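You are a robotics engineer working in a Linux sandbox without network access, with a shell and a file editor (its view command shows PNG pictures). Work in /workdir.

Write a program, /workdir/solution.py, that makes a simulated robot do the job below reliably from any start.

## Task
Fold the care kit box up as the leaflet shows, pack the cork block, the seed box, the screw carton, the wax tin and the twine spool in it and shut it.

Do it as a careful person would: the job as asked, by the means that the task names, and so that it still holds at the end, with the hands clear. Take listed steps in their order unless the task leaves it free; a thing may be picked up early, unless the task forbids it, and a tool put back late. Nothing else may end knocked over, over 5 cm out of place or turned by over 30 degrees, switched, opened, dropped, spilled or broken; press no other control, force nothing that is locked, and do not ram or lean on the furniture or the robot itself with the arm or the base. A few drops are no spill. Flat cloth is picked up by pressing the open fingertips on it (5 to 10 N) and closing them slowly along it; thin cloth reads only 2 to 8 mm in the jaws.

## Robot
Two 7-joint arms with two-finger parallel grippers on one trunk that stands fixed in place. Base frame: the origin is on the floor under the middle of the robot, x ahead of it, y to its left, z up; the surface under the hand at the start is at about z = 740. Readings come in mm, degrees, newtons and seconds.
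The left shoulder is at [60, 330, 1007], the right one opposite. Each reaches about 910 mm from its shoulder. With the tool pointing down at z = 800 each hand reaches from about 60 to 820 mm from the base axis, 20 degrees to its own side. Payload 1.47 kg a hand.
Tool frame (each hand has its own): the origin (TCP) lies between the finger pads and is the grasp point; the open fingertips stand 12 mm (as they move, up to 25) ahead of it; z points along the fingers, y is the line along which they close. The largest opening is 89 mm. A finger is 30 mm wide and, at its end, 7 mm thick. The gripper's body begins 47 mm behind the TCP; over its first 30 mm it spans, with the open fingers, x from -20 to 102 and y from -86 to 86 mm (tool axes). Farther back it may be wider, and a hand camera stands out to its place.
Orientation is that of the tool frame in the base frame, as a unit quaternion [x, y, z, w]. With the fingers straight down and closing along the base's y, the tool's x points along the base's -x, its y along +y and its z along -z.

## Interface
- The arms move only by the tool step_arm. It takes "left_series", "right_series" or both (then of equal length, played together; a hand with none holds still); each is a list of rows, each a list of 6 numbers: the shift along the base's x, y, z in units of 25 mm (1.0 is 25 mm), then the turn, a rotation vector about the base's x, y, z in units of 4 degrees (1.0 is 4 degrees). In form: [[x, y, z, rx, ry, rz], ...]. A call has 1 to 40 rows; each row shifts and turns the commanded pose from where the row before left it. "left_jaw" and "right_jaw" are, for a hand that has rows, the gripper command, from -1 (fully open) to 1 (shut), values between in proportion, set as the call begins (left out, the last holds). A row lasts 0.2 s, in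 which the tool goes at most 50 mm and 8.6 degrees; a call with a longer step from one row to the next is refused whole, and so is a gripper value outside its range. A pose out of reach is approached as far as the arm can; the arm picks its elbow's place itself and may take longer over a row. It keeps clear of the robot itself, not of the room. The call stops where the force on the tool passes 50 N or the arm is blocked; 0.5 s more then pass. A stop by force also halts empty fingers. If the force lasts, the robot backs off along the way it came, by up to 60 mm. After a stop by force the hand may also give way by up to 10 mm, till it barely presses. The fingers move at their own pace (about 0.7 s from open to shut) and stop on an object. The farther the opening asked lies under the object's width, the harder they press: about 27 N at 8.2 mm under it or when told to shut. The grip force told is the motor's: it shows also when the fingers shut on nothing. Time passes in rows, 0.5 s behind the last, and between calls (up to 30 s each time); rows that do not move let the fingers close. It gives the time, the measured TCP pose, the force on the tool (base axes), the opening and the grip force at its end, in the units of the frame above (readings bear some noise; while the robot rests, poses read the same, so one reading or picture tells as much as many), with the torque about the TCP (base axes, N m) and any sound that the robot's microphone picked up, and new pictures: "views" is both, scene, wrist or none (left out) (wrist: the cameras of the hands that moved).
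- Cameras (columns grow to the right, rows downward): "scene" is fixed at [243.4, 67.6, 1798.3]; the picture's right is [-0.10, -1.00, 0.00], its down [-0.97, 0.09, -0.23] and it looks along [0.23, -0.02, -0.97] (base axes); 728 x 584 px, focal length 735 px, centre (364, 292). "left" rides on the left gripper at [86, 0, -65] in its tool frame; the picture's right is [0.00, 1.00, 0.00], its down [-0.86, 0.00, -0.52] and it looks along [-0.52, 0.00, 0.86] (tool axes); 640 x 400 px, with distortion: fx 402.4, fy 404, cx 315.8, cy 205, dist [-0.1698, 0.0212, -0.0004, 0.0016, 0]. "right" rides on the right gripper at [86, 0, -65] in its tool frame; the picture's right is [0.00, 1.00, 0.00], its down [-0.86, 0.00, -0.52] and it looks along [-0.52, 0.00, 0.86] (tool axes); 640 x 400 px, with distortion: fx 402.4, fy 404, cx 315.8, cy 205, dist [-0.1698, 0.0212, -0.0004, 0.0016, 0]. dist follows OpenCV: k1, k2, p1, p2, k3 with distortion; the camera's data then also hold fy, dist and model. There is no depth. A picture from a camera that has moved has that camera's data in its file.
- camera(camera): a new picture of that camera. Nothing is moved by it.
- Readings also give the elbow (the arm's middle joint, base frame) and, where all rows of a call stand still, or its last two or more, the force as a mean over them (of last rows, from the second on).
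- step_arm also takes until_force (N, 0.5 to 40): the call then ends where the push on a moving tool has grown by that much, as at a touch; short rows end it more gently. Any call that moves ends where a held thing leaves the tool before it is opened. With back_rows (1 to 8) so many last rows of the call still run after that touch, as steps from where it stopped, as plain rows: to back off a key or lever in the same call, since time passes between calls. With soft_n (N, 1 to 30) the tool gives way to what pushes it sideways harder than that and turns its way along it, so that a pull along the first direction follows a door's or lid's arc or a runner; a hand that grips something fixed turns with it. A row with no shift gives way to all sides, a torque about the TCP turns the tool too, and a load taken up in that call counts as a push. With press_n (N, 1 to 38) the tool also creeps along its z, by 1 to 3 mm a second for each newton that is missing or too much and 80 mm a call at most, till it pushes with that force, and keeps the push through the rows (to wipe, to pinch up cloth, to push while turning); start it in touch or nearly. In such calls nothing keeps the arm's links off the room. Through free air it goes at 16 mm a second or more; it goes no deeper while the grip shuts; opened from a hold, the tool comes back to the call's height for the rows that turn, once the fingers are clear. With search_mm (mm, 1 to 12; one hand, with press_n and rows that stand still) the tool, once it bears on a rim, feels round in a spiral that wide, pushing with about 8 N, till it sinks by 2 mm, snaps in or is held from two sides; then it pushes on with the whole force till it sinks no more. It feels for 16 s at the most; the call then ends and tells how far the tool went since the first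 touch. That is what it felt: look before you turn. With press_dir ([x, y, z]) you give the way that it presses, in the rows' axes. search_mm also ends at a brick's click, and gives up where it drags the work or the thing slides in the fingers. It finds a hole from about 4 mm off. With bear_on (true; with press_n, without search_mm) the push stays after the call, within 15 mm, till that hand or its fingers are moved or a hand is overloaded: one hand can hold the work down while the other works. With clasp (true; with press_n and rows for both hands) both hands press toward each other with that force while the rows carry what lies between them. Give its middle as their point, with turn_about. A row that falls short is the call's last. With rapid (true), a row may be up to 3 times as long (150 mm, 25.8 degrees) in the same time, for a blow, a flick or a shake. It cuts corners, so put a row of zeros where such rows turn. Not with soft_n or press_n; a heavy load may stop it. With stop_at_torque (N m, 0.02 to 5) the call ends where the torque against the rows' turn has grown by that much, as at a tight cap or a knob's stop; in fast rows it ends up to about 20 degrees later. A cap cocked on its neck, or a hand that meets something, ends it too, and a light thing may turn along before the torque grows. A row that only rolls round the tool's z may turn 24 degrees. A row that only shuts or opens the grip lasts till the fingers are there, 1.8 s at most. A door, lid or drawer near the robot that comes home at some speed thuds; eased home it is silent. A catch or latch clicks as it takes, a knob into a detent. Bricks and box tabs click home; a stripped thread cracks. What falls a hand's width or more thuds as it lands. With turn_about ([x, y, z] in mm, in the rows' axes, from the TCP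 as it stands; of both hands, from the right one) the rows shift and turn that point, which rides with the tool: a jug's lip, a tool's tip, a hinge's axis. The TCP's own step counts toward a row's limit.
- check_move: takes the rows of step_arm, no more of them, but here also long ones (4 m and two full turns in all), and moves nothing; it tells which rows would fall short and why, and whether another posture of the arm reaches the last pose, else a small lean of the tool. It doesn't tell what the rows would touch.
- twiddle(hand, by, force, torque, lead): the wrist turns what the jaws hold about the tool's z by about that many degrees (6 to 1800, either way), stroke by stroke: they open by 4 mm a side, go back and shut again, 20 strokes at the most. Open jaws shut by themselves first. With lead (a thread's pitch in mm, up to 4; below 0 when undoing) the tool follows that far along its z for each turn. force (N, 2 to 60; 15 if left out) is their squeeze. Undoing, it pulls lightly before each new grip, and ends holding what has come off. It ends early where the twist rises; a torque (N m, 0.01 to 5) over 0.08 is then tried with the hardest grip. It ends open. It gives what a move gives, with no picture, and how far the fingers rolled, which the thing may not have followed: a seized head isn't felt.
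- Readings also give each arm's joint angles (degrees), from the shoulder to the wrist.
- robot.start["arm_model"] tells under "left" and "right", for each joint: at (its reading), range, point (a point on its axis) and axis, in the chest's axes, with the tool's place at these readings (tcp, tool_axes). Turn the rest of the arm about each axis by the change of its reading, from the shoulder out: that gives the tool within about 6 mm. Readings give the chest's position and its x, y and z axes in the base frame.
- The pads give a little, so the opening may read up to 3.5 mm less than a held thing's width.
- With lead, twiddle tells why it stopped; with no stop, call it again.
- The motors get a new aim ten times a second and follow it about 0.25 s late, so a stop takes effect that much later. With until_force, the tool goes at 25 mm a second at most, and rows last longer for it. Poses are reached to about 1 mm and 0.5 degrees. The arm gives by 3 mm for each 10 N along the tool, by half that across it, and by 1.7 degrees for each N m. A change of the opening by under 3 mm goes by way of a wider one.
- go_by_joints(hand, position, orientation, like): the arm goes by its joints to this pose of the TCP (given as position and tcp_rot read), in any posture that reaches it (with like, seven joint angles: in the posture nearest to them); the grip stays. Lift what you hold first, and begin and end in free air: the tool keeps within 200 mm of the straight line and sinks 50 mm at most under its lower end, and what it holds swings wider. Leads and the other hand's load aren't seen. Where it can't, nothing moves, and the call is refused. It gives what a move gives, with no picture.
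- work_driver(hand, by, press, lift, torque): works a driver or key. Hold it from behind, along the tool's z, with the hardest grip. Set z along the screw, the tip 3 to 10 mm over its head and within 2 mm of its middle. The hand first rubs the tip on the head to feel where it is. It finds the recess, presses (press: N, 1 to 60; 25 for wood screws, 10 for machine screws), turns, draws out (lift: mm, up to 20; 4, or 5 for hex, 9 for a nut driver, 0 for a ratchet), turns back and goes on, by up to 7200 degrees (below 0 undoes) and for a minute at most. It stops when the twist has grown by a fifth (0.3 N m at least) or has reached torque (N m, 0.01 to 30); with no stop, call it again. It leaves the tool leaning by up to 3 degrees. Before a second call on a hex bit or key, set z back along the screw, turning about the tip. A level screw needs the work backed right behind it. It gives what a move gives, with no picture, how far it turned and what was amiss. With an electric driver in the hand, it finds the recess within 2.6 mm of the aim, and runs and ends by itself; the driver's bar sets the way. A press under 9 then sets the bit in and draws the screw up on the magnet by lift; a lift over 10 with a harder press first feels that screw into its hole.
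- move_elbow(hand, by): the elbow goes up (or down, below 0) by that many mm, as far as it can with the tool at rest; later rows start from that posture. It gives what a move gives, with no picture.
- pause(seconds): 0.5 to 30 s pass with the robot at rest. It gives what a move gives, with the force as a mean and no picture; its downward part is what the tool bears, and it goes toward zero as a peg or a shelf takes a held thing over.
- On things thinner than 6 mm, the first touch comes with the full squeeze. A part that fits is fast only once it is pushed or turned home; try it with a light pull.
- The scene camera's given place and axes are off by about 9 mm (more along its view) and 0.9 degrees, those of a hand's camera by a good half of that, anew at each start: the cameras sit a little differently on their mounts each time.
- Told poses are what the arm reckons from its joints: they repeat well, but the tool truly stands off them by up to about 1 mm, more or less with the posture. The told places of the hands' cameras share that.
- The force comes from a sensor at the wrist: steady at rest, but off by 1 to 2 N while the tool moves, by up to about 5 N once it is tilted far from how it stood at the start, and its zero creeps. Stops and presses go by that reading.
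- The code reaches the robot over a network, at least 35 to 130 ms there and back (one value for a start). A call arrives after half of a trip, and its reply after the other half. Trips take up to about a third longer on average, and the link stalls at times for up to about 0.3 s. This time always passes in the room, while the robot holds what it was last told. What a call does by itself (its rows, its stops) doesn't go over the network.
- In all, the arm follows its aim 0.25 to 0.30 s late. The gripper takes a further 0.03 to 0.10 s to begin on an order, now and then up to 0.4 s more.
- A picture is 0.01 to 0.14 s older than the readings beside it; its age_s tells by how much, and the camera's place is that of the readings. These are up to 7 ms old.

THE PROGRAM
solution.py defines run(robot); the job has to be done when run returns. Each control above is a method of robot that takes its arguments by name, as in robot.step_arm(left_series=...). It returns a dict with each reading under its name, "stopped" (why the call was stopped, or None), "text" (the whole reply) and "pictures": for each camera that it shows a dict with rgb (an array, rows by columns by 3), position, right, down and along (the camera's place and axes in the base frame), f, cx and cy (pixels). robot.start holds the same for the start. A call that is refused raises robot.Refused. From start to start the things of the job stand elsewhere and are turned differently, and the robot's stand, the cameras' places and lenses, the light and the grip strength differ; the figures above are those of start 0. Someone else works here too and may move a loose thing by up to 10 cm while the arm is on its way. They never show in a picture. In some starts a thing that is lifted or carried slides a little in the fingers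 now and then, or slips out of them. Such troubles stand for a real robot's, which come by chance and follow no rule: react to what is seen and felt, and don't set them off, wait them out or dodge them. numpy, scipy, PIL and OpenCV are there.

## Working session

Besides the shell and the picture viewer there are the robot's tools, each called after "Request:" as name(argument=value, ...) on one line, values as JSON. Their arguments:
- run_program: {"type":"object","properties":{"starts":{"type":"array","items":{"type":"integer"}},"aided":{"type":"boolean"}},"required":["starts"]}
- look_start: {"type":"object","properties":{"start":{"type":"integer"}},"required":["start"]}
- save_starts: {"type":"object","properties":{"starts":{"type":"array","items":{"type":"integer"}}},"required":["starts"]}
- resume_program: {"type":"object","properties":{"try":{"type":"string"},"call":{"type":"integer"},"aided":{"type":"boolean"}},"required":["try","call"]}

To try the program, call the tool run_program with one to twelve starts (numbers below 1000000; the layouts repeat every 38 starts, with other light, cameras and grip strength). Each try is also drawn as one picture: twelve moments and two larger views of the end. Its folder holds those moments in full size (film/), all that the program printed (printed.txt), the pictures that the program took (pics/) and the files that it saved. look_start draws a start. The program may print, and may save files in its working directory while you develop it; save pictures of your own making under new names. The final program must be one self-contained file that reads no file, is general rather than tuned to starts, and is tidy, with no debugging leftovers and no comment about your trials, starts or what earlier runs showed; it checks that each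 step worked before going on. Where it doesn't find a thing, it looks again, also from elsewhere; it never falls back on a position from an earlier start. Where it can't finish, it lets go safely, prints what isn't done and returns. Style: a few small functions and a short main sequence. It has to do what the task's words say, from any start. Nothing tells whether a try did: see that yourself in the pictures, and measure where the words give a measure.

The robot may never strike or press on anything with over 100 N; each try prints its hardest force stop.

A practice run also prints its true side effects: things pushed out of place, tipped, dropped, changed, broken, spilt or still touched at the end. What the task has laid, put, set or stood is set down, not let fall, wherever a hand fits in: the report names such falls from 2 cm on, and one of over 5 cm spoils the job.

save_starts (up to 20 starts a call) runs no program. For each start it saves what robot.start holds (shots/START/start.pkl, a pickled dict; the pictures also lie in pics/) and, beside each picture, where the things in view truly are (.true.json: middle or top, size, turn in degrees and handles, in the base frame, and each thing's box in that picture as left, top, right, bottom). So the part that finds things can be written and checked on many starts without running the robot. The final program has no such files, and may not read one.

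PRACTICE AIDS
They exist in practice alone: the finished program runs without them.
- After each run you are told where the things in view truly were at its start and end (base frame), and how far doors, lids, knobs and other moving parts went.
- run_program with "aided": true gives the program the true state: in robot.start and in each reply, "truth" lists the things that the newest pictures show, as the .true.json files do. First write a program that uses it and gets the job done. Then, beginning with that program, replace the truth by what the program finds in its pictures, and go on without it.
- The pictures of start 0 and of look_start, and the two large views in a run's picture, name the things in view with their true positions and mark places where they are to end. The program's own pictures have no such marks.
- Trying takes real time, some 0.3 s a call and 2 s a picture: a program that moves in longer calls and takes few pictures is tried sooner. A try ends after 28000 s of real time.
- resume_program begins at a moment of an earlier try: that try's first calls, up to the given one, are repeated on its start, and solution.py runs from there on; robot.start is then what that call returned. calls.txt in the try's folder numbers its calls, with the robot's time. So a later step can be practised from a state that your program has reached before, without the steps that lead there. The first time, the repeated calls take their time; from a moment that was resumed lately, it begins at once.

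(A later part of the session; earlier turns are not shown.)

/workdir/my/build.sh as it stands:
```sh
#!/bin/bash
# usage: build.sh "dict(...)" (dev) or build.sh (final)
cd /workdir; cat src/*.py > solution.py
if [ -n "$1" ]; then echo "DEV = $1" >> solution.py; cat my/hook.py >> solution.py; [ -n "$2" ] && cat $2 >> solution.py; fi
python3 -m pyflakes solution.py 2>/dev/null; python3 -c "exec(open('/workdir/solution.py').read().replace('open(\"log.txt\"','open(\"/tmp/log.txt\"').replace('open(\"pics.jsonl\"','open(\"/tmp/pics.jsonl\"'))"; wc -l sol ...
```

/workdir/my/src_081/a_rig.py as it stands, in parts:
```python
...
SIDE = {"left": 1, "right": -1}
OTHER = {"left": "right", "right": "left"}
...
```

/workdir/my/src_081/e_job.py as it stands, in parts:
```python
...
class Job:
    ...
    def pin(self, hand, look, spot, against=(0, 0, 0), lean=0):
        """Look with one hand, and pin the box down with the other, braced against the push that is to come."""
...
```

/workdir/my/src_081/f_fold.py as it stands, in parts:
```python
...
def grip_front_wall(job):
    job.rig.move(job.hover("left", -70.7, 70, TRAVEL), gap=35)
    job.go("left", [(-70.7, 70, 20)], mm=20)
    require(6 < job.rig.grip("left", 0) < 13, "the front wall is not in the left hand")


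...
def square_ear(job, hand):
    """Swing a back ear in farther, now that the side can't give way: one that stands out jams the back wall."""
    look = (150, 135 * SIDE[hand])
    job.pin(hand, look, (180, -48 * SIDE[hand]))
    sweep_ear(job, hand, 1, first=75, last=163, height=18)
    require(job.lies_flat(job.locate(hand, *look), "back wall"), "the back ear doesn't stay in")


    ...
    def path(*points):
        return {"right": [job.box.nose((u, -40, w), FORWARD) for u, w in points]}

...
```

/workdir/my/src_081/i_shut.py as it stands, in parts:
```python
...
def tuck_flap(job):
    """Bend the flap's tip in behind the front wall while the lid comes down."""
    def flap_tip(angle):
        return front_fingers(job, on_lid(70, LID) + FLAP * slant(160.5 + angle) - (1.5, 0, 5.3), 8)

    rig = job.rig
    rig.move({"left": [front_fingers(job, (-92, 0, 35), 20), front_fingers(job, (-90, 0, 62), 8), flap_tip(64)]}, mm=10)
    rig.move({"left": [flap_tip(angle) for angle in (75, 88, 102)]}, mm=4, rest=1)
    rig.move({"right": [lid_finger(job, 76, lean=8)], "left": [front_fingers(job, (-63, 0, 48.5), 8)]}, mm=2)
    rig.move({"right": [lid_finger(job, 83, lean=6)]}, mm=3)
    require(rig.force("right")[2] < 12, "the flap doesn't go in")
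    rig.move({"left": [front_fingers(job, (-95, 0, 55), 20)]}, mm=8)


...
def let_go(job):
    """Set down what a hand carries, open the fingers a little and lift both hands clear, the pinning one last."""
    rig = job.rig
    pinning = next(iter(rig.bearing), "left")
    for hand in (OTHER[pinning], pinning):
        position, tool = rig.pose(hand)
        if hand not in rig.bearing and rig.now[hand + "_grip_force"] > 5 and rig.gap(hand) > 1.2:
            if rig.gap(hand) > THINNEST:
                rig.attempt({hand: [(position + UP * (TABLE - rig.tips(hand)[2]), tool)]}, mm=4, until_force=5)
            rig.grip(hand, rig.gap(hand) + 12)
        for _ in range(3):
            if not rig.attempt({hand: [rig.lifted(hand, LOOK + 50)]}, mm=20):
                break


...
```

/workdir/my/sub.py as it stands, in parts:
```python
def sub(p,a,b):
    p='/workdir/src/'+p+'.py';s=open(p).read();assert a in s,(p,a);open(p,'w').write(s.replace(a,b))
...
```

View /workdir/runs/081_start32/film.png

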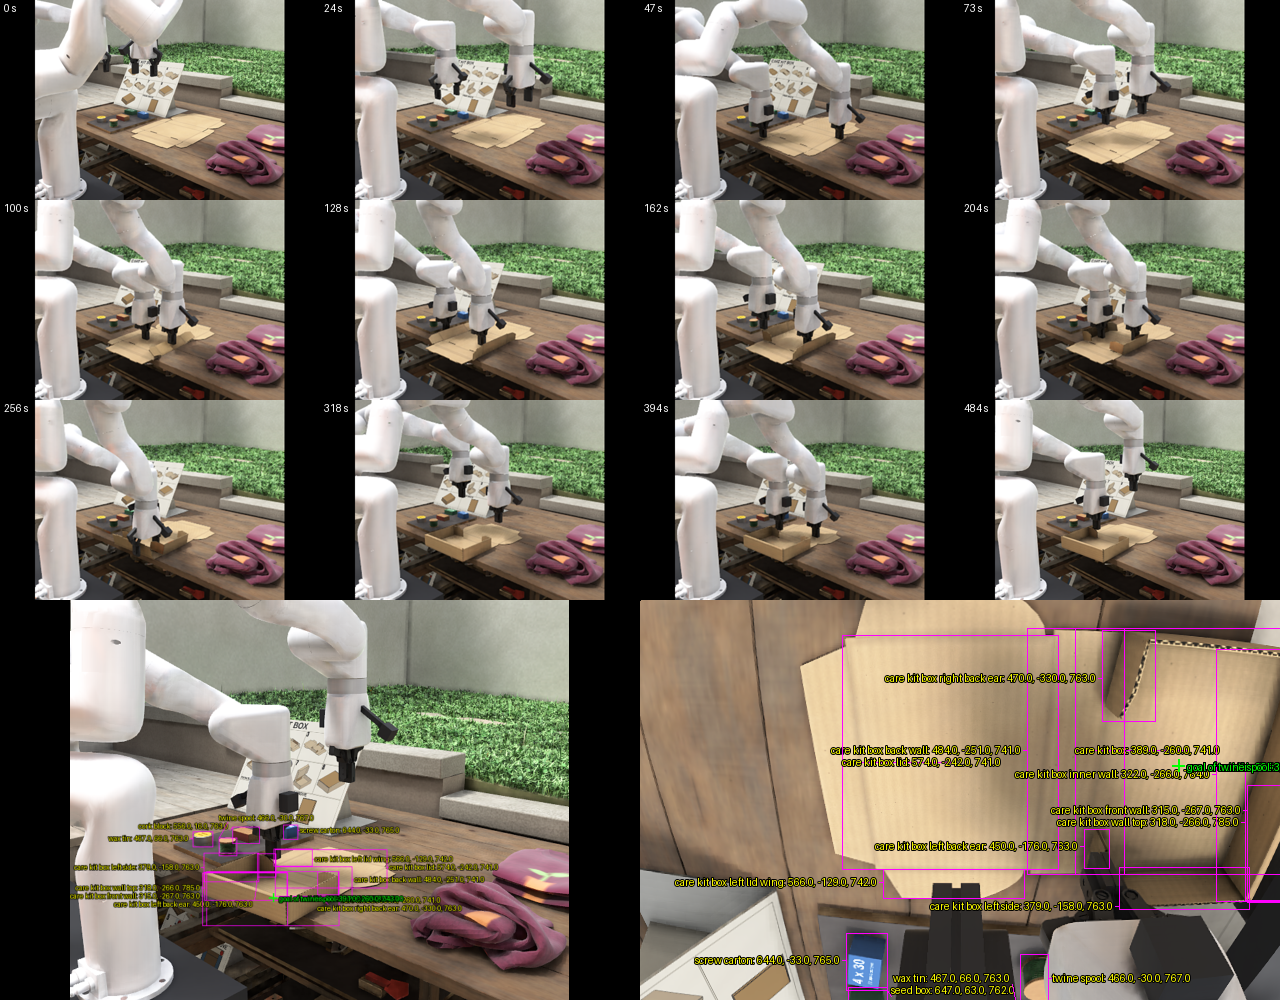

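```bash
cd /workdir && my/build.sh "dict(tries=2,until=10)"
```

```text
1639 solution.py
```

Request:
resume_program(try="081_start32", call=0, aided=true)

```text
refused: call: 1 to 287 in that try
```

Request:
run_program(starts=[32,70], aided=true)

```text
start 32: the program ran to its end; ended at 356 s after 203 calls; force stops 0; side effects: kit left back ear is still touched; picture: runs/082_start32/film.png
truly, at the start (base frame, mm): care kit box middle [621.0, -249.0, 741.0], turned -87.0 degrees; cork block middle [556.0, 16.0, 763.0], turned -88.0 degrees; care kit box inside top [623.0, -249.0, 743.0], turned -87.0 degrees; seed box middle [647.0, 63.0, 762.0], turned -87.0 degrees; screw carton middle [644.0, -33.0, 765.0], turned -96.0 degrees; wax tin middle [467.0, 66.0, 763.0], turned -91.0 degrees; twine spool middle [466.0, -30.0, 767.0], turned -91.0 degrees; care kit box inner wall middle [476.0, -257.0, 741.0], turned to 0.0 degrees (shut 90.0, open 0.0); care kit box wall top middle [501.0, -255.0, 741.0], turned to -0.0 degrees (shut 90.0, open 0.0); care kit box front wall middle [526.0, -254.0, 741.0], turned to -0.0 degrees (shut 90.0, open 0.0); goods board middle [554.0, 16.0, 746.0], turned -91.0 degrees; care kit leaflet middle [830.0, 110.0, 873.0], turned -90.0 degrees; care kit box left front ear middle [517.0, -131.0, 741.0], turned to -0.0 degrees (shut 90.0, open 0.0); care kit box right front ear middle [530.0, -377.0, 741.0], turned to -0.0 degrees (shut 90.0, open 0.0); care kit box left side middle [615.0, -126.0, 741.0], turned to 0.0 degrees (shut 90.0, open 0.0); care kit box right side middle [628.0, -372.0, 741.0], turned to 0.0 degrees (shut 90.0, open 0.0)
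truly, at the end (base frame, mm): care kit box middle [395.0, -260.0, 742.0], turned -88.0 degrees; cork block middle [556.0, 16.0, 763.0], turned -88.0 degrees; care kit box inside top [397.0, -260.0, 743.0], turned -88.0 degrees; seed box middle [647.0, 63.0, 762.0], turned -87.0 degrees; screw carton middle [644.0, -33.0, 765.0], turned -96.0 degrees; wax tin middle [467.0, 66.0, 763.0], turned -91.0 degrees; twine spool middle [466.0, -30.0, 767.0], turned -91.0 degrees; care kit box left back ear middle [461.0, -180.0, 764.0], turned to 95.2 degrees (shut 90.0, open 0.0); care kit box back wall middle [491.0, -257.0, 742.0], turned to -0.2 degrees (shut 90.0, open 0.0); care kit box left side middle [392.0, -158.0, 763.0], turned to 88.6 degrees (shut 90.0, open 0.0); care kit box left lid wing middle [580.0, -141.0, 742.0], turned to 0.1 degrees (shut 90.0, open 0.0); care kit box lid middle [581.0, -254.0, 741.0], turned to 0.1 degrees (shut 90.0, open 0.0); care kit box right back ear middle [471.0, -336.0, 764.0], turned to 83.4 degrees (shut 90.0, open 0.0); care kit box wall top middle [324.0, -263.0, 785.0], turned to 82.4 degrees (shut 90.0, open 0.0); care kit box inner wall middle [328.0, -263.0, 764.0], turned to 96.6 degrees (shut 90.0, open 0.0); care kit box front wall middle [321.0, -263.0, 763.0], turned to 89.3 degrees (shut 90.0, open 0.0)
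truly, parts that move: care kit box inner wall turns from 90 (shut) to 0 (open) degrees: 0 at the start, 0 to 108.2 on the way, 96.6 at the end; care kit box wall top turns from 90 (shut) to 0 (open) degrees: -0 at the start, -0 to 125.9 on the way, 82.4 at the end; care kit box front wall turns from 90 (shut) to 0 (open) degrees: -0 at the start, -0 to 90.1 on the way, 89.3 at the end; care kit box left front ear turns from 90 (shut) to 0 (open) degrees: -0 at the start, -20.3 to 149 on the way, 89.5 at the end; care kit box right front ear turns from 90 (shut) to 0 (open) degrees: -0 at the start, -19.1 to 147.5 on the way, 89.5 at the end; care kit box left side turns from 90 (shut) to 0 (open) degrees: 0 at the start, -0.1 to 143.3 on the way, 88.6 at the end; care kit box right side turns from 90 (shut) to 0 (open) degrees: 0 at the start, 0 to 142.9 on the way, 88.6 at the end; care kit box back wall turns from 90 (shut) to 0 (open) degrees: -0 at the start, -0.2 to 0.4 on the way, -0.2 at the end
Stopped: the place is out of reach. Not done: squaring the left back ear; squaring the right back ear; folding the right wing; folding the flap; folding the left wing; raising the back wall; packing the cork block; packing the seed box; packing the screw carton; packing the wax tin; packing the twine spool; shutting the lid.

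start 70: the program ran to its end; ended at 331 s after 202 calls; force stops 0; side effects: kit left back ear is still touched; picture: runs/082_start70/film.png
truly, at the start (base frame, mm): care kit box middle [621.0, -249.0, 741.0], turned -87.0 degrees; cork block middle [556.0, 16.0, 763.0], turned -88.0 degrees; care kit box inside top [623.0, -249.0, 743.0], turned -87.0 degrees; seed box middle [647.0, 63.0, 762.0], turned -87.0 degrees; screw carton middle [644.0, -33.0, 765.0], turned -96.0 degrees; wax tin middle [467.0, 66.0, 763.0], turned -91.0 degrees; twine spool middle [466.0, -30.0, 767.0], turned -91.0 degrees; goods board middle [554.0, 16.0, 746.0], turned -91.0 degrees; care kit box inner wall middle [476.0, -257.0, 741.0], turned to 0.0 degrees (shut 90.0, open 0.0); care kit box wall top middle [501.0, -255.0, 741.0], turned to -0.0 degrees (shut 90.0, open 0.0); care kit box front wall middle [526.0, -254.0, 741.0], turned to -0.0 degrees (shut 90.0, open 0.0); care kit box left front ear middle [517.0, -131.0, 741.0], turned to -0.0 degrees (shut 90.0, open 0.0); care kit box right front ear middle [530.0, -377.0, 741.0], turned to -0.0 degrees (shut 90.0, open 0.0); care kit box left side middle [615.0, -126.0, 741.0], turned to 0.0 degrees (shut 90.0, open 0.0); care kit box right side middle [628.0, -372.0, 741.0], turned to 0.0 degrees (shut 90.0, open 0.0); care kit leaflet middle [830.0, 110.0, 873.0], turned -90.0 degrees
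truly, at the end (base frame, mm): care kit box middle [396.0, -259.0, 742.0], turned -89.0 degrees; cork block middle [556.0, 16.0, 763.0], turned -88.0 degrees; care kit box inside top [398.0, -259.0, 743.0], turned -89.0 degrees; seed box middle [647.0, 63.0, 762.0], turned -87.0 degrees; screw carton middle [644.0, -33.0, 765.0], turned -96.0 degrees; wax tin middle [467.0, 66.0, 763.0], turned -91.0 degrees; twine spool middle [466.0, -30.0, 767.0], turned -91.0 degrees; care kit box left back ear middle [463.0, -180.0, 764.0], turned to 93.3 degrees (shut 90.0, open 0.0); care kit box back wall middle [492.0, -257.0, 742.0], turned to -0.2 degrees (shut 90.0, open 0.0); care kit box left side middle [394.0, -157.0, 763.0], turned to 88.6 degrees (shut 90.0, open 0.0); care kit box left lid wing middle [582.0, -142.0, 742.0], turned to 0.2 degrees (shut 90.0, open 0.0); care kit box lid middle [582.0, -255.0, 741.0], turned to 0.1 degrees (shut 90.0, open 0.0); care kit box right back ear middle [471.0, -335.0, 764.0], turned to 84.4 degrees (shut 90.0, open 0.0); care kit box inner wall middle [329.0, -261.0, 764.0], turned to 97.0 degrees (shut 90.0, open 0.0); care kit box wall top middle [325.0, -261.0, 785.0], turned to 81.9 degrees (shut 90.0, open 0.0); care kit box front wall middle [322.0, -261.0, 763.0], turned to 89.4 degrees (shut 90.0, open 0.0)
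truly, parts that move: care kit box inner wall turns from 90 (shut) to 0 (open) degrees: 0 at the start, 0 to 108.6 on the way, 97 at the end; care kit box wall top turns from 90 (shut) to 0 (open) degrees: -0 at the start, -0 to 128.7 on the way, 81.9 at the end; care kit box front wall turns from 90 (shut) to 0 (open) degrees: -0 at the start, -0 to 90 on the way, 89.4 at the end; care kit box left front ear turns from 90 (shut) to 0 (open) degrees: -0 at the start, -22.2 to 148.9 on the way, 89.5 at the end; care kit box right front ear turns from 90 (shut) to 0 (open) degrees: -0 at the start, -16.2 to 150.5 on the way, 89.5 at the end; care kit box left side turns from 90 (shut) to 0 (open) degrees: 0 at the start, -0.1 to 144 on the way, 88.6 at the end; care kit box right side turns from 90 (shut) to 0 (open) degrees: 0 at the start, 0 to 141.8 on the way, 88.6 at the end; care kit box back wall turns from 90 (shut) to 0 (open) degrees: -0 at the start, -0.2 to 0.4 on the way, -0.2 at the end
Stopped: the place is out of reach. Not done: squaring the left back ear; squaring the right back ear; folding the right wing; folding the flap; folding the left wing; raising the back wall; packing the cork block; packing the seed box; packing the screw carton; packing the wax tin; packing the twine spool; shutting the lid.
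```

```bash
cd /workdir && sed -n '/==== step 8/,$p' runs/082_start32/log.txt | grep -vE "recognise|PIC" | sed -E 's/ g0.0//; s/ t[0-9]+//; s/out of reach, approached as far as the arm can/OOR/; s/ +/ /g' | cut -c1-250 | head -26; echo; grep -h "out of reach" runs/0[5-8]*_start*/log.txt -l | tr '\n' ' '
```

```text
==== step 8 squaring the left back ear after call 166 t 298.4 14:33:23
167 slide_tray<place_for_lid R [ 19.9 -200.1 145.7] F[ 0.1 -0. -0.3]
168 grip_front_wall<slide_tray<place_for_lid L [-70.2 70.5 64.8] F[ 0.3 -0. 0.2] g35.3
169 grip_front_wall<slide_tray<place_for_lid L [-70.5 69.3 21.3] F[ 0.3 -0.2 0.1] g35.3
170 grip<grip_front_wall<slide_tray L [-70.5 69.6 20.8] F[ 0.2 -0. 0.1] g9.7
171 slide_tray<place_for_lid L [-148.7 87.8 20.8] F[ 0.4 -0.4 0.2] g9.7 R [ -62.8 -183.9 146.1] F[ 0.3 -0. 0. ]
172 grip<release_front_wall<slide_tray L [-71.8 69.6 20.8] F[0.2 0.1 0.3] g34.9
173 release_front_wall<slide_tray<place_for_lid L [-20.4 190.5 145.4] F[ 0.1 -0.2 0.3] g34.9
174 locate<slide_tray<place_for_lid R [ 19.7 -129.9 145.5] F[0.3 0. 0.2]
176 pin<square_ear L [150.7 135.5 146.6] F[ 0.5 -0.2 0.1] R [180.1 -48. 65.6] F[ 0. -0.2 0. ] g0.0
177 locate<confirm<pin L [149.9 134.6 145.8] F[ 0.2 -0.3 0.2]
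179 pin<square_ear R [179.6 -47.8 9. ] F[0. 0. 0.]
180 bear_on<bear_on<pin R [177.5 -47.7 2. ] F[-7.9 -0.4 39.2]
181 locate<confirm<pin L [150. 134.8 146.3] F[ 0.3 -0.4 0.3]
183 sweep_ear<square_ear L [111. 84.3 17.3] F[-0. -0.2 0.5]
184 sweep_ear<square_ear L [75.7 60.9 18.1] F[ 0.2 -0.1 0.6] !! left hand OOR: row 6 (row 6: the arm would meet the other arm; short by 6.0 mm and 0.0 degrees)
TROUBLE Trouble('the place is out of reach') move<go<sweep_ear<square_ear
185 let_go<let_go L [75.4 60.8 27.6] F[ 0.5 -0.4 0.1] !! left hand OOR: row 1 (row 1: the arm would meet the other arm; short by 10.0 mm and 0.0 degrees)
186 let_go<let_go L [75.6 60.6 28. ] F[ 0.4 -0.2 0.3] !! left hand OOR: row 1 (row 1: the arm would meet the other arm; short by 19.0 mm and 0.0 degrees)
187 let_go<let_go L [75.6 60.6 28. ] F[ 0.4 -0.3 0.4] !! left hand OOR: row 1 (row 1: the arm would meet the other arm; short by 19.0 mm and 0.0 degrees)
188 ease_off<let_go<let_go R [180.1 -49.4 10.4] F[ 0.1 -0.1 -0.1]
189 let_go<let_go R [178.1 -47.9 195.9] F[0.1 0.1 0. ]
190 pin<square_ear L [148.6 135.6 145.9] F[ 0.3 -0.4 0.3] R [179.7 -46.5 67.3] F[ 0.2 -0.1 -0.1] g0.0
191 locate<confirm<pin L [150.4 135.2 146.5] F[ 0.1 -0.1 0.3]
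193 pin<square_ear R [180.4 -48.6 8. ] F[ 0.5 0.1 -0.1]
194 bear_on<bear_on<pin R [178. -48.4 2.1] F[-8. -0.2 39.2]

runs/057_start13/log.txt runs/057_start24/log.txt runs/062_start1/log.txt runs/064_start16/log.txt runs/064_start18/log.txt runs/064_start8/log.txt runs/065_start45/log.txt runs/082_start32/log.txt runs/082_start70/log.txt 
```

```bash
cd /workdir && cat > /tmp/e.py <<'E'
import sys; sys.path.insert(0,'my')
from sub import *
sub('f_fold','''    job.pin(hand, look, (180, -48 * SIDE[hand]))
''','''    job.pin(hand, look, (180, -78 * SIDE[hand]))
''')
sub('i_shut','''    """Set down what a hand carries, open the fingers a little and lift both hands clear, the pinning one last."""''','''    """Set down what a hand carries and lift both hands clear: the working one first, and again if it had no room."""''')
sub('i_shut','''    for hand in (OTHER[pinning], pinning):
''','''    for hand in (OTHER[pinning], pinning, OTHER[pinning]):
''')
E
python3 /tmp/e.py; sed -n '/^def let_go/,/^def insist/p' src/i_shut.py; my/build.sh "dict(tries=4,resume=('082_start32',8))"
```

```text
def let_go(job):
    """Set down what a hand carries and lift both hands clear: the working one first, and again if it had no room."""
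    rig = job.rig
    pinning = next(iter(rig.bearing), "left")
    for hand in (OTHER[pinning], pinning, OTHER[pinning]):
        position, tool = rig.pose(hand)
        if hand not in rig.bearing and rig.now[hand + "_grip_force"] > 5 and rig.gap(hand) > 1.2:
            if rig.gap(hand) > THINNEST:
                rig.attempt({hand: [(position + UP * (TABLE - rig.tips(hand)[2]), tool)]}, mm=4, until_force=5)
            rig.grip(hand, rig.gap(hand) + 12)
        for _ in range(3):
            if not rig.attempt({hand: [rig.lifted(hand, LOOK + 50)]}, mm=20):
                break


def insist(job, placing, step, tries=8):
1639 solution.py
```

Request:
resume_program(try="082_start32", call=166, aided=true)

```text
start 32: the program ran to its end; ended at 793 s after 260 calls; force stops 0; side effects: none; picture: runs/083_start32/film.png
truly, at the start (base frame, mm): care kit box middle [621.0, -249.0, 741.0], turned -87.0 degrees; cork block middle [556.0, 16.0, 763.0], turned -88.0 degrees; care kit box inside top [623.0, -249.0, 743.0], turned -87.0 degrees; seed box middle [647.0, 63.0, 762.0], turned -87.0 degrees; screw carton middle [644.0, -33.0, 765.0], turned -96.0 degrees; wax tin middle [467.0, 66.0, 763.0], turned -91.0 degrees; twine spool middle [466.0, -30.0, 767.0], turned -91.0 degrees; care kit box inner wall middle [476.0, -257.0, 741.0], turned to 0.0 degrees (shut 90.0, open 0.0); care kit box wall top middle [501.0, -255.0, 741.0], turned to -0.0 degrees (shut 90.0, open 0.0); care kit box front wall middle [526.0, -254.0, 741.0], turned to -0.0 degrees (shut 90.0, open 0.0); goods board middle [554.0, 16.0, 746.0], turned -91.0 degrees; care kit leaflet middle [830.0, 110.0, 873.0], turned -90.0 degrees; care kit box left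 front ear middle [517.0, -131.0, 741.0], turned to -0.0 degrees (shut 90.0, open 0.0); care kit box right front ear middle [530.0, -377.0, 741.0], turned to -0.0 degrees (shut 90.0, open 0.0); care kit box left side middle [615.0, -126.0, 741.0], turned to 0.0 degrees (shut 90.0, open 0.0); care kit box right side middle [628.0, -372.0, 741.0], turned to 0.0 degrees (shut 90.0, open 0.0)
truly, at the end (base frame, mm): care kit box middle [468.0, -253.0, 741.0], turned -90.0 degrees; cork block middle [442.0, -309.0, 754.0], turned 179.0 degrees; care kit box inside top [470.0, -253.0, 743.0], turned -90.0 degrees; seed box middle [445.0, -251.0, 753.0], turned 180.0 degrees; screw carton middle [444.0, -194.0, 756.0], turned 180.0 degrees; wax tin middle [505.0, -264.0, 754.0], turned -113.0 degrees; twine spool middle [510.0, -199.0, 758.0], turned -102.0 degrees; care kit box right lid wing middle [471.0, -350.0, 767.0], turned to 88.0 degrees (shut 90.0, open 0.0); care kit box right side middle [468.0, -354.0, 763.0], turned to 89.1 degrees (shut 90.0, open 0.0); care kit box right back ear middle [537.0, -330.0, 763.0], turned to 92.9 degrees (shut 90.0, open 0.0); care kit box lid middle [474.0, -253.0, 784.0], turned to 91.6 degrees (shut 90.0, open 0.0); care kit box wall top middle [397.0, -252.0, 785.0], turned to 85.2 degrees (shut 90.0, open 0.0); care kit box lid flap middle [405.0, -252.0, 766.0], turned to 88.4 degrees (shut 90.0, open 0.0); care kit box inner wall middle [401.0, -252.0, 764.0], turned to 93.8 degrees (shut 90.0, open 0.0); care kit box back wall middle [543.0, -253.0, 763.0], turned to 89.1 degrees (shut 90.0, open 0.0); care kit box front wall middle [394.0, -252.0, 763.0], turned to 89.3 degrees (shut 90.0, open 0.0)
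truly, parts that move: care kit box inner wall turns from 90 (shut) to 0 (open) degrees: 0 at the start, 0 to 108.2 on the way, 93.8 at the end; care kit box wall top turns from 90 (shut) to 0 (open) degrees: -0 at the start, -0 to 125.9 on the way, 85.2 at the end; care kit box front wall turns from 90 (shut) to 0 (open) degrees: -0 at the start, -0 to 90.5 on the way, 89.3 at the end; care kit box left front ear turns from 90 (shut) to 0 (open) degrees: -0 at the start, -20.3 to 149 on the way, 89.5 at the end; care kit box right front ear turns from 90 (shut) to 0 (open) degrees: -0 at the start, -19.1 to 147.5 on the way, 89.5 at the end; care kit box left side turns from 90 (shut) to 0 (open) degrees: 0 at the start, -0.1 to 143.3 on the way, 88.8 at the end; care kit box right side turns from 90 (shut) to 0 (open) degrees: 0 at the start, 0 to 142.9 on the way, 89.1 at the end; care kit box back wall turns from 90 (shut) to 0 (open) degrees: -0 at the start, -0.2 to 90.8 on the way, 89.1 at the end
The box is folded, packed and shut.
```

```bash
cd /workdir; grep -E "TROUBLE|out of reach|blocked|passed its limit|angle|PIC.*confirm_packed" runs/083_start32/log.txt | sed -E 's/out of reach, approached as far as the arm can/OOR/; s/ +/ /g' | cut -c1-170 | tr '\n' ';'; echo; sed -n '/==== step 14/,/==== step 16/p' runs/083_start32/log.txt | grep -E "put|spot cork|spot seed|rise" | sed -E 's/ t[0-9]+//; s/<pack//; s/ +/ /g' | cut -c1-125; sed -n '/==== step 19/,$p' runs/083_start32/log.txt | grep -E "tuck|press_lid|swing_lid|brace" | sed -E 's/ t[0-9]+//; s/<shut_lid//; s/ +/ /g' | cut -c1-125
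```

```text
 angle 86; angle 52; angle 85;258 t474 locate<confirm<back_wall_angle R [ 20.5 -129.7 145.8] F[ 0. 0. -0.1] g0.0; angle 1;278 t527 locate<confirm<back_wall_angle R [ 18.9 -130.6 145.9] F[ 0.1 0.1 -0.2] g0.0; angle 42;TROUBLE Trouble('the screw carton is not in the hand') require_held<pick<pack; angle 91;
 spot seed box True q1.03 err [ 1.5 -2. 0. ] floor 12.0 shape 0 true [647.0, 63.0, 762.0] 0
 spot cork block True q0.88 err [ 1.5 -1. 0. ] floor 12.0 shape 0 true [556.0, 16.0, 763.0] 0
 spot cork block True q0.93 err [0. 3. 0.] floor 12.0 shape 0 true [556.0, 16.0, 763.0] 0
307 carry<put L [ 20.8 159.7 58.9] F[ 0.1 -0.3 0.1] g33.8
308 carry<put L [ 19.2 159.9 57.6] F[ 0.1 -0.6 0.3] g33.8
309 carry<put L [-21.2 -57.5 58.3] F[-0.3 -0.8 -0.2] g33.8
310 put L [-22.3 -57.5 10.4] F[ 0.2 -0.6 0.5] g33.8 !! stopped in row 15 (left hand): the force on the tool changed by as muc
311 grip<put L [-22.3 -57.5 10.5] F[ 0. -0.5 0. ] g42.1
312 rise<confirm_packed L [-22.9 -56.9 65.2] F[ 0.2 -0.6 -0.3] g42.1
 spot cork block True q0.82 err [2.5 2. 1. ] floor 2.7 shape 0 true [444.0, -310.0, 754.0] 0
 spot seed box True q0.99 err [ 0. 1. -1.] floor 12.0 shape 0 true [647.0, 63.0, 762.0] 0
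327 carry<put L [ 20. 159.6 58.2] F[ 0.3 -0.3 -0.1] g35.6
328 carry<put L [ 20.3 159.7 58.6] F[ 0.3 -0.3 -0.1] g35.6
329 carry<put L [-21.8 1.4 57.5] F[-0.1 -0.2 0.1] g35.6
330 put L [-21.6 1.1 5.1] F[ 0. -0.4 1. ] g35.6 !! stopped in row 15 (left hand): the force on the tool changed by as much as
331 grip<put L [-21.6 1.4 4.6] F[ 0.1 -0.3 0.3] g43.6
332 rise<confirm_packed L [-21.8 1.8 66.8] F[ 0.2 -0.5 0.4] g43.6
 spot seed box True q0.98 err [0.5 1. 0. ] floor 2.7 shape 0 true [447.0, -252.0, 753.0] 0
411 brace_front_wall L [-121.8 60.5 166.7] F[ 0.5 -0.1 -0.1] g88.9
412 brace_front_wall L [-85.9 0.3 12.2] F[-0.1 -0.6 -0.2] g88.9
413 swing_lid_over R [239.5 -0.2 85.2] F[-0.1 0.3 -0.2] g0.0
414 swing_lid_over R [35.3 -1. 64. ] F[ 0.4 -0.4 2.2] g0.0
415 tuck_flap L [-96.8 -0.2 48. ] F[-0.1 -0.4 0. ] g88.9
416 tuck_flap L [-75.5 0. 37.4] F[-1.9 -0.5 -0.3] g88.9
417 tuck_flap L [-76.5 0.7 33.1] F[-2.9 -0.2 -1.8] g88.6 R [35.2 -1. 61.5] F[ 2.8 -0.6 8.4] g0.0
418 tuck_flap R [33.2 -0.3 51.3] F[ 3.2 -1.8 9.9] g0.0
419 tuck_flap L [-103.3 -0.1 39.7] F[-0.1 -0.6 -0.2] g88.9
420 press_lid_home R [30.6 -0. 46. ] F[ 0.9 -0.4 5.2] g0.0
421 press_lid_home R [29.9 0.1 45.4] F[ 0.8 -0.1 1. ] g0.0 !! stopped in row 6 (right hand): the force on the tool changed by
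422 press_lid_home L [-103.4 -0.2 39.6] F[ 0.3 -0.3 -0.3] g88.9 R [29.4 0.7 45.1] F[ 0.7 -0.7 2.3] g0.0
423 press_lid_home R [31.5 -0.5 50.1] F[ 0.2 0. -0.3] g0.0
424 rise<press_lid_home L [-103.2 0.9 146.4] F[ 0.4 -0.5 -0.1] g88.9 R [ 31.5 -0.3 145.8] F[ 0.6 0. -0.5] g0.0
```

```bash
cd /workdir && cat > my/margins.py <<'E'
import glob,re,collections,numpy as np
M=collections.defaultdict(list)
for d in sorted(glob.glob('runs/07[3-9]_start*')+glob.glob('runs/0[89]*_start*')):
    try: L=open(d+'/log.txt').read()
    except: continue
    tag=d[5:]
    for m in re.finditer(r'==== step \d+ (.*?) after(.*?)(?===== step|\Z)',L,re.S):
        name,s=m.groups()
        a=re.findall(r'   angle (-?\d+)',s)
        if a: M['angle '+name].append((int(a[-1]),tag))
        f=re.findall(r'tuck_flap<shut_lid R \[[^]]*\] F\[([^]]*)\]',s)
        if f: M['tuck force'].append((float(f[0].split()[2]),tag))
        for g in re.findall(r'grip<grip_front_wall.* g([\d.]+)',s): M['wall gap'].append((float(g),tag))
        g=re.findall(r'lift_lid_by_flap.* g([\d.]+)',s)
        if len(g)>3: M['flap gap'].append((float(g[3]),tag))
        g=re.findall(r'roll_inner_wall<lock.* L .* g([\d.]+)',s)
        if g: M['roll gap'].append((float(g[-1]),tag))
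        for g in re.findall(r'agree ([\d.]+)',s): M['agree'].append((float(g),tag+name))
        for g in re.findall(r' put<pack L \[([^]]*)\]',s): M['put w'].append((float(g.split()[2]),tag))
for k,v in M.items():
    v.sort(); print(k,len(v),'lo',[x[0] for x in v[:4]],v[0][1],'med',v[len(v)//2][0],'hi',[x[0] for x in v[-5:]],v[-1][1])
E
python3 my/margins.py
```

```text
agree 1879 lo [0.0, 0.0, 0.0, 0.0] 077_start46locking the front wall med 0.98 hi [1.0, 1.0, 1.0, 1.0, 1.0] 083_start32squaring the left back ear
angle folding the right side 42 lo [81, 81, 81, 81] 077_start125 med 82 hi [83, 83, 83, 83, 83] 080_start242
angle folding the left side 42 lo [81, 81, 81, 81] 075_start87 med 83 hi [84, 84, 84, 84, 84] 082_start70
roll gap 37 lo [3.8, 9.2, 9.2, 15.2] 077_start46 med 23.7 hi [27.2, 27.3, 28.5, 32.0, 40.6] 077_start62
angle folding the right wing 31 lo [83, 84, 84, 84] 080_start245 med 86 hi [86, 86, 87, 87, 87] 080_start242
wall gap 95 lo [9.4, 9.4, 9.5, 9.5] 078_start86 med 9.6 hi [9.8, 9.8, 9.8, 9.8, 9.8] 080_start248
angle folding the flap 31 lo [47, 48, 48, 48] 080_start232 med 50 hi [53, 53, 54, 54, 55] 074_start133
angle folding the left wing 31 lo [83, 84, 84, 84] 073_start90 med 86 hi [87, 87, 87, 88, 88] 080_start245
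flap gap 31 lo [2.7, 2.7, 2.7, 2.7] 073_start133 med 3.1 hi [3.2, 3.2, 3.2, 3.3, 3.3] 080_start245
put w 143 lo [2.6, 3.9, 3.9, 3.9] 080_start232 med 5.3 hi [7.6, 7.7, 8.4, 8.5, 10.4] 083_start32
angle shutting the lid 27 lo [91, 91, 91, 91] 073_start167 med 92 hi [93, 95, 95, 95, 96] 078_start177
tuck force 27 lo [6.3, 6.7, 7.0, 7.5] 073_start167 med 8.5 hi [9.3, 9.4, 9.5, 9.8, 9.9] 083_start32
angle raising the back wall 24 lo [2, 39, 40, 40] 078_start86 med 41 hi [41, 42, 42, 42, 42] 083_start32
```

```bash
cd /workdir && cat >> my/margins.py <<'E'
print(M['roll gap'][-6:])
print([x for x in M['agree'] if x[0]<0.72 and x[1][:3] not in('077',) and '078_start86' not in x[1]][:30])
E
python3 my/margins.py | tail -2 | cut -c1-1500; grep -hE "tuck_flap<shut_lid R" runs/0[56]*_start*/log.txt | sed -E 's/.*F\[([^]]*)\].*/\1/' | awk '{print $3}' | sort -n | tr '\n' ' '
```

```text
[(26.7, '073_start90'), (27.2, '075_start87'), (27.3, '080_start242'), (28.5, '075_start62'), (32.0, '077_start11'), (40.6, '077_start62')]
[(0.53, '075_start57folding the left ears'), (0.58, '073_start92folding the left ears'), (0.59, '073_start133placing the flat box'), (0.6, '074_start133squaring the left back ear'), (0.61, '073_start133locking the front wall'), (0.61, '073_start133locking the front wall'), (0.63, '073_start92folding the left ears'), (0.64, '073_start133locking the front wall'), (0.65, '075_start65locking the front wall'), (0.65, '078_start170locking the front wall'), (0.65, '080_start228locking the front wall'), (0.66, '075_start87locking the front wall'), (0.67, '073_start231locking the front wall'), (0.67, '073_start79locking the front wall'), (0.67, '073_start92locking the front wall'), (0.67, '073_start92placing the flat box'), (0.67, '075_start47locking the front wall'),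 (0.67, '080_start238folding the left ears'), (0.68, '073_start92placing the flat box'), (0.68, '079_start164locking the front wall'), (0.68, '080_start230locking the front wall'), (0.69, '073_start133locking the front wall'), (0.69, '075_start57locking the front wall'), (0.69, '078_start175folding the right wing'), (0.69, '079_start164locking the front wall'), (0.69, '080_start238locking the front wall'), (0.7, '075_start62packing the seed box'), (0.71, '073_start133locking the front wall'), (0.71, '073_start79folding the left wing'), (0.71, '078_start174locking the front wall')]
-0.2 0. 1.1 1.6 3.1 5.5 6.2 6.4 6.4 6.6 6.7 6.7 6.8 7. 7. 7.2 7.3 7.3 7.4 7.4 7.5 7.6 7.7 7.7 7.8 7.8 7.8 7.8 7.9 7.9 7.9 8. 8. 8.1 8.1 8.2 8.2 8.2 8.3 8.4 8.4 8.6 8.7 8.7 8.8 8.9 8.9 9. 9. 9. 9.2 9.3 10.3 10.6 
```

```bash
cd /workdir && cat > my/cover.py <<'E'
import glob,re,collections
C=collections.defaultdict(list); used=set()
for d in sorted(glob.glob('runs/*_start*')):
    r,s=re.findall(r'\d+',d); r,s=int(r),int(s); used.add(s)
    try: p=open(d+'/printed.txt').read()
    except: continue
    sol=open(d+'/solution.py').read()
    if r>=74 and 'packed and shut' in p and 'until=' not in sol.split('DEV = ')[-1][:80]: C[s%38].append('%d:%d'%(r,s))
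print({k:v for k,v in sorted(C.items())}); print('missing',[k for k in range(38) if k not in C]); print('max used',sorted(used)[-12:])
E
python3 my/cover.py; sed -i 's/require(rig.force("right")\[2\] < 12, "the flap/require(rig.force("right")[2] < 14, "the flap/' src/i_shut.py; grep -n "flap doesn't go in" src/i_shut.py
```

```text
{0: ['80:228'], 2: ['80:230'], 4: ['80:232'], 5: ['80:233'], 6: ['78:196'], 9: ['75:47'], 10: ['80:238'], 11: ['75:87'], 12: ['78:164'], 13: ['78:51'], 14: ['80:242'], 17: ['80:245'], 18: ['78:170'], 19: ['75:57'], 20: ['80:248'], 22: ['78:174'], 23: ['78:175'], 24: ['75:62'], 25: ['78:177'], 27: ['75:65'], 28: ['81:28'], 29: ['81:29'], 30: ['81:30'], 31: ['81:31'], 32: ['83:32'], 33: ['81:33'], 34: ['81:34'], 35: ['81:35'], 36: ['81:36'], 37: ['81:37']}
missing [1, 3, 7, 8, 15, 16, 21, 26]
max used [175, 177, 196, 228, 230, 231, 232, 233, 238, 242, 245, 248]
42:    require(rig.force("right")[2] < 14, "the flap doesn't go in")
```

```bash
cd /workdir && cp -r src my/src_084 && my/build.sh "dict(tries=8)"
```

```text
1639 solution.py
```

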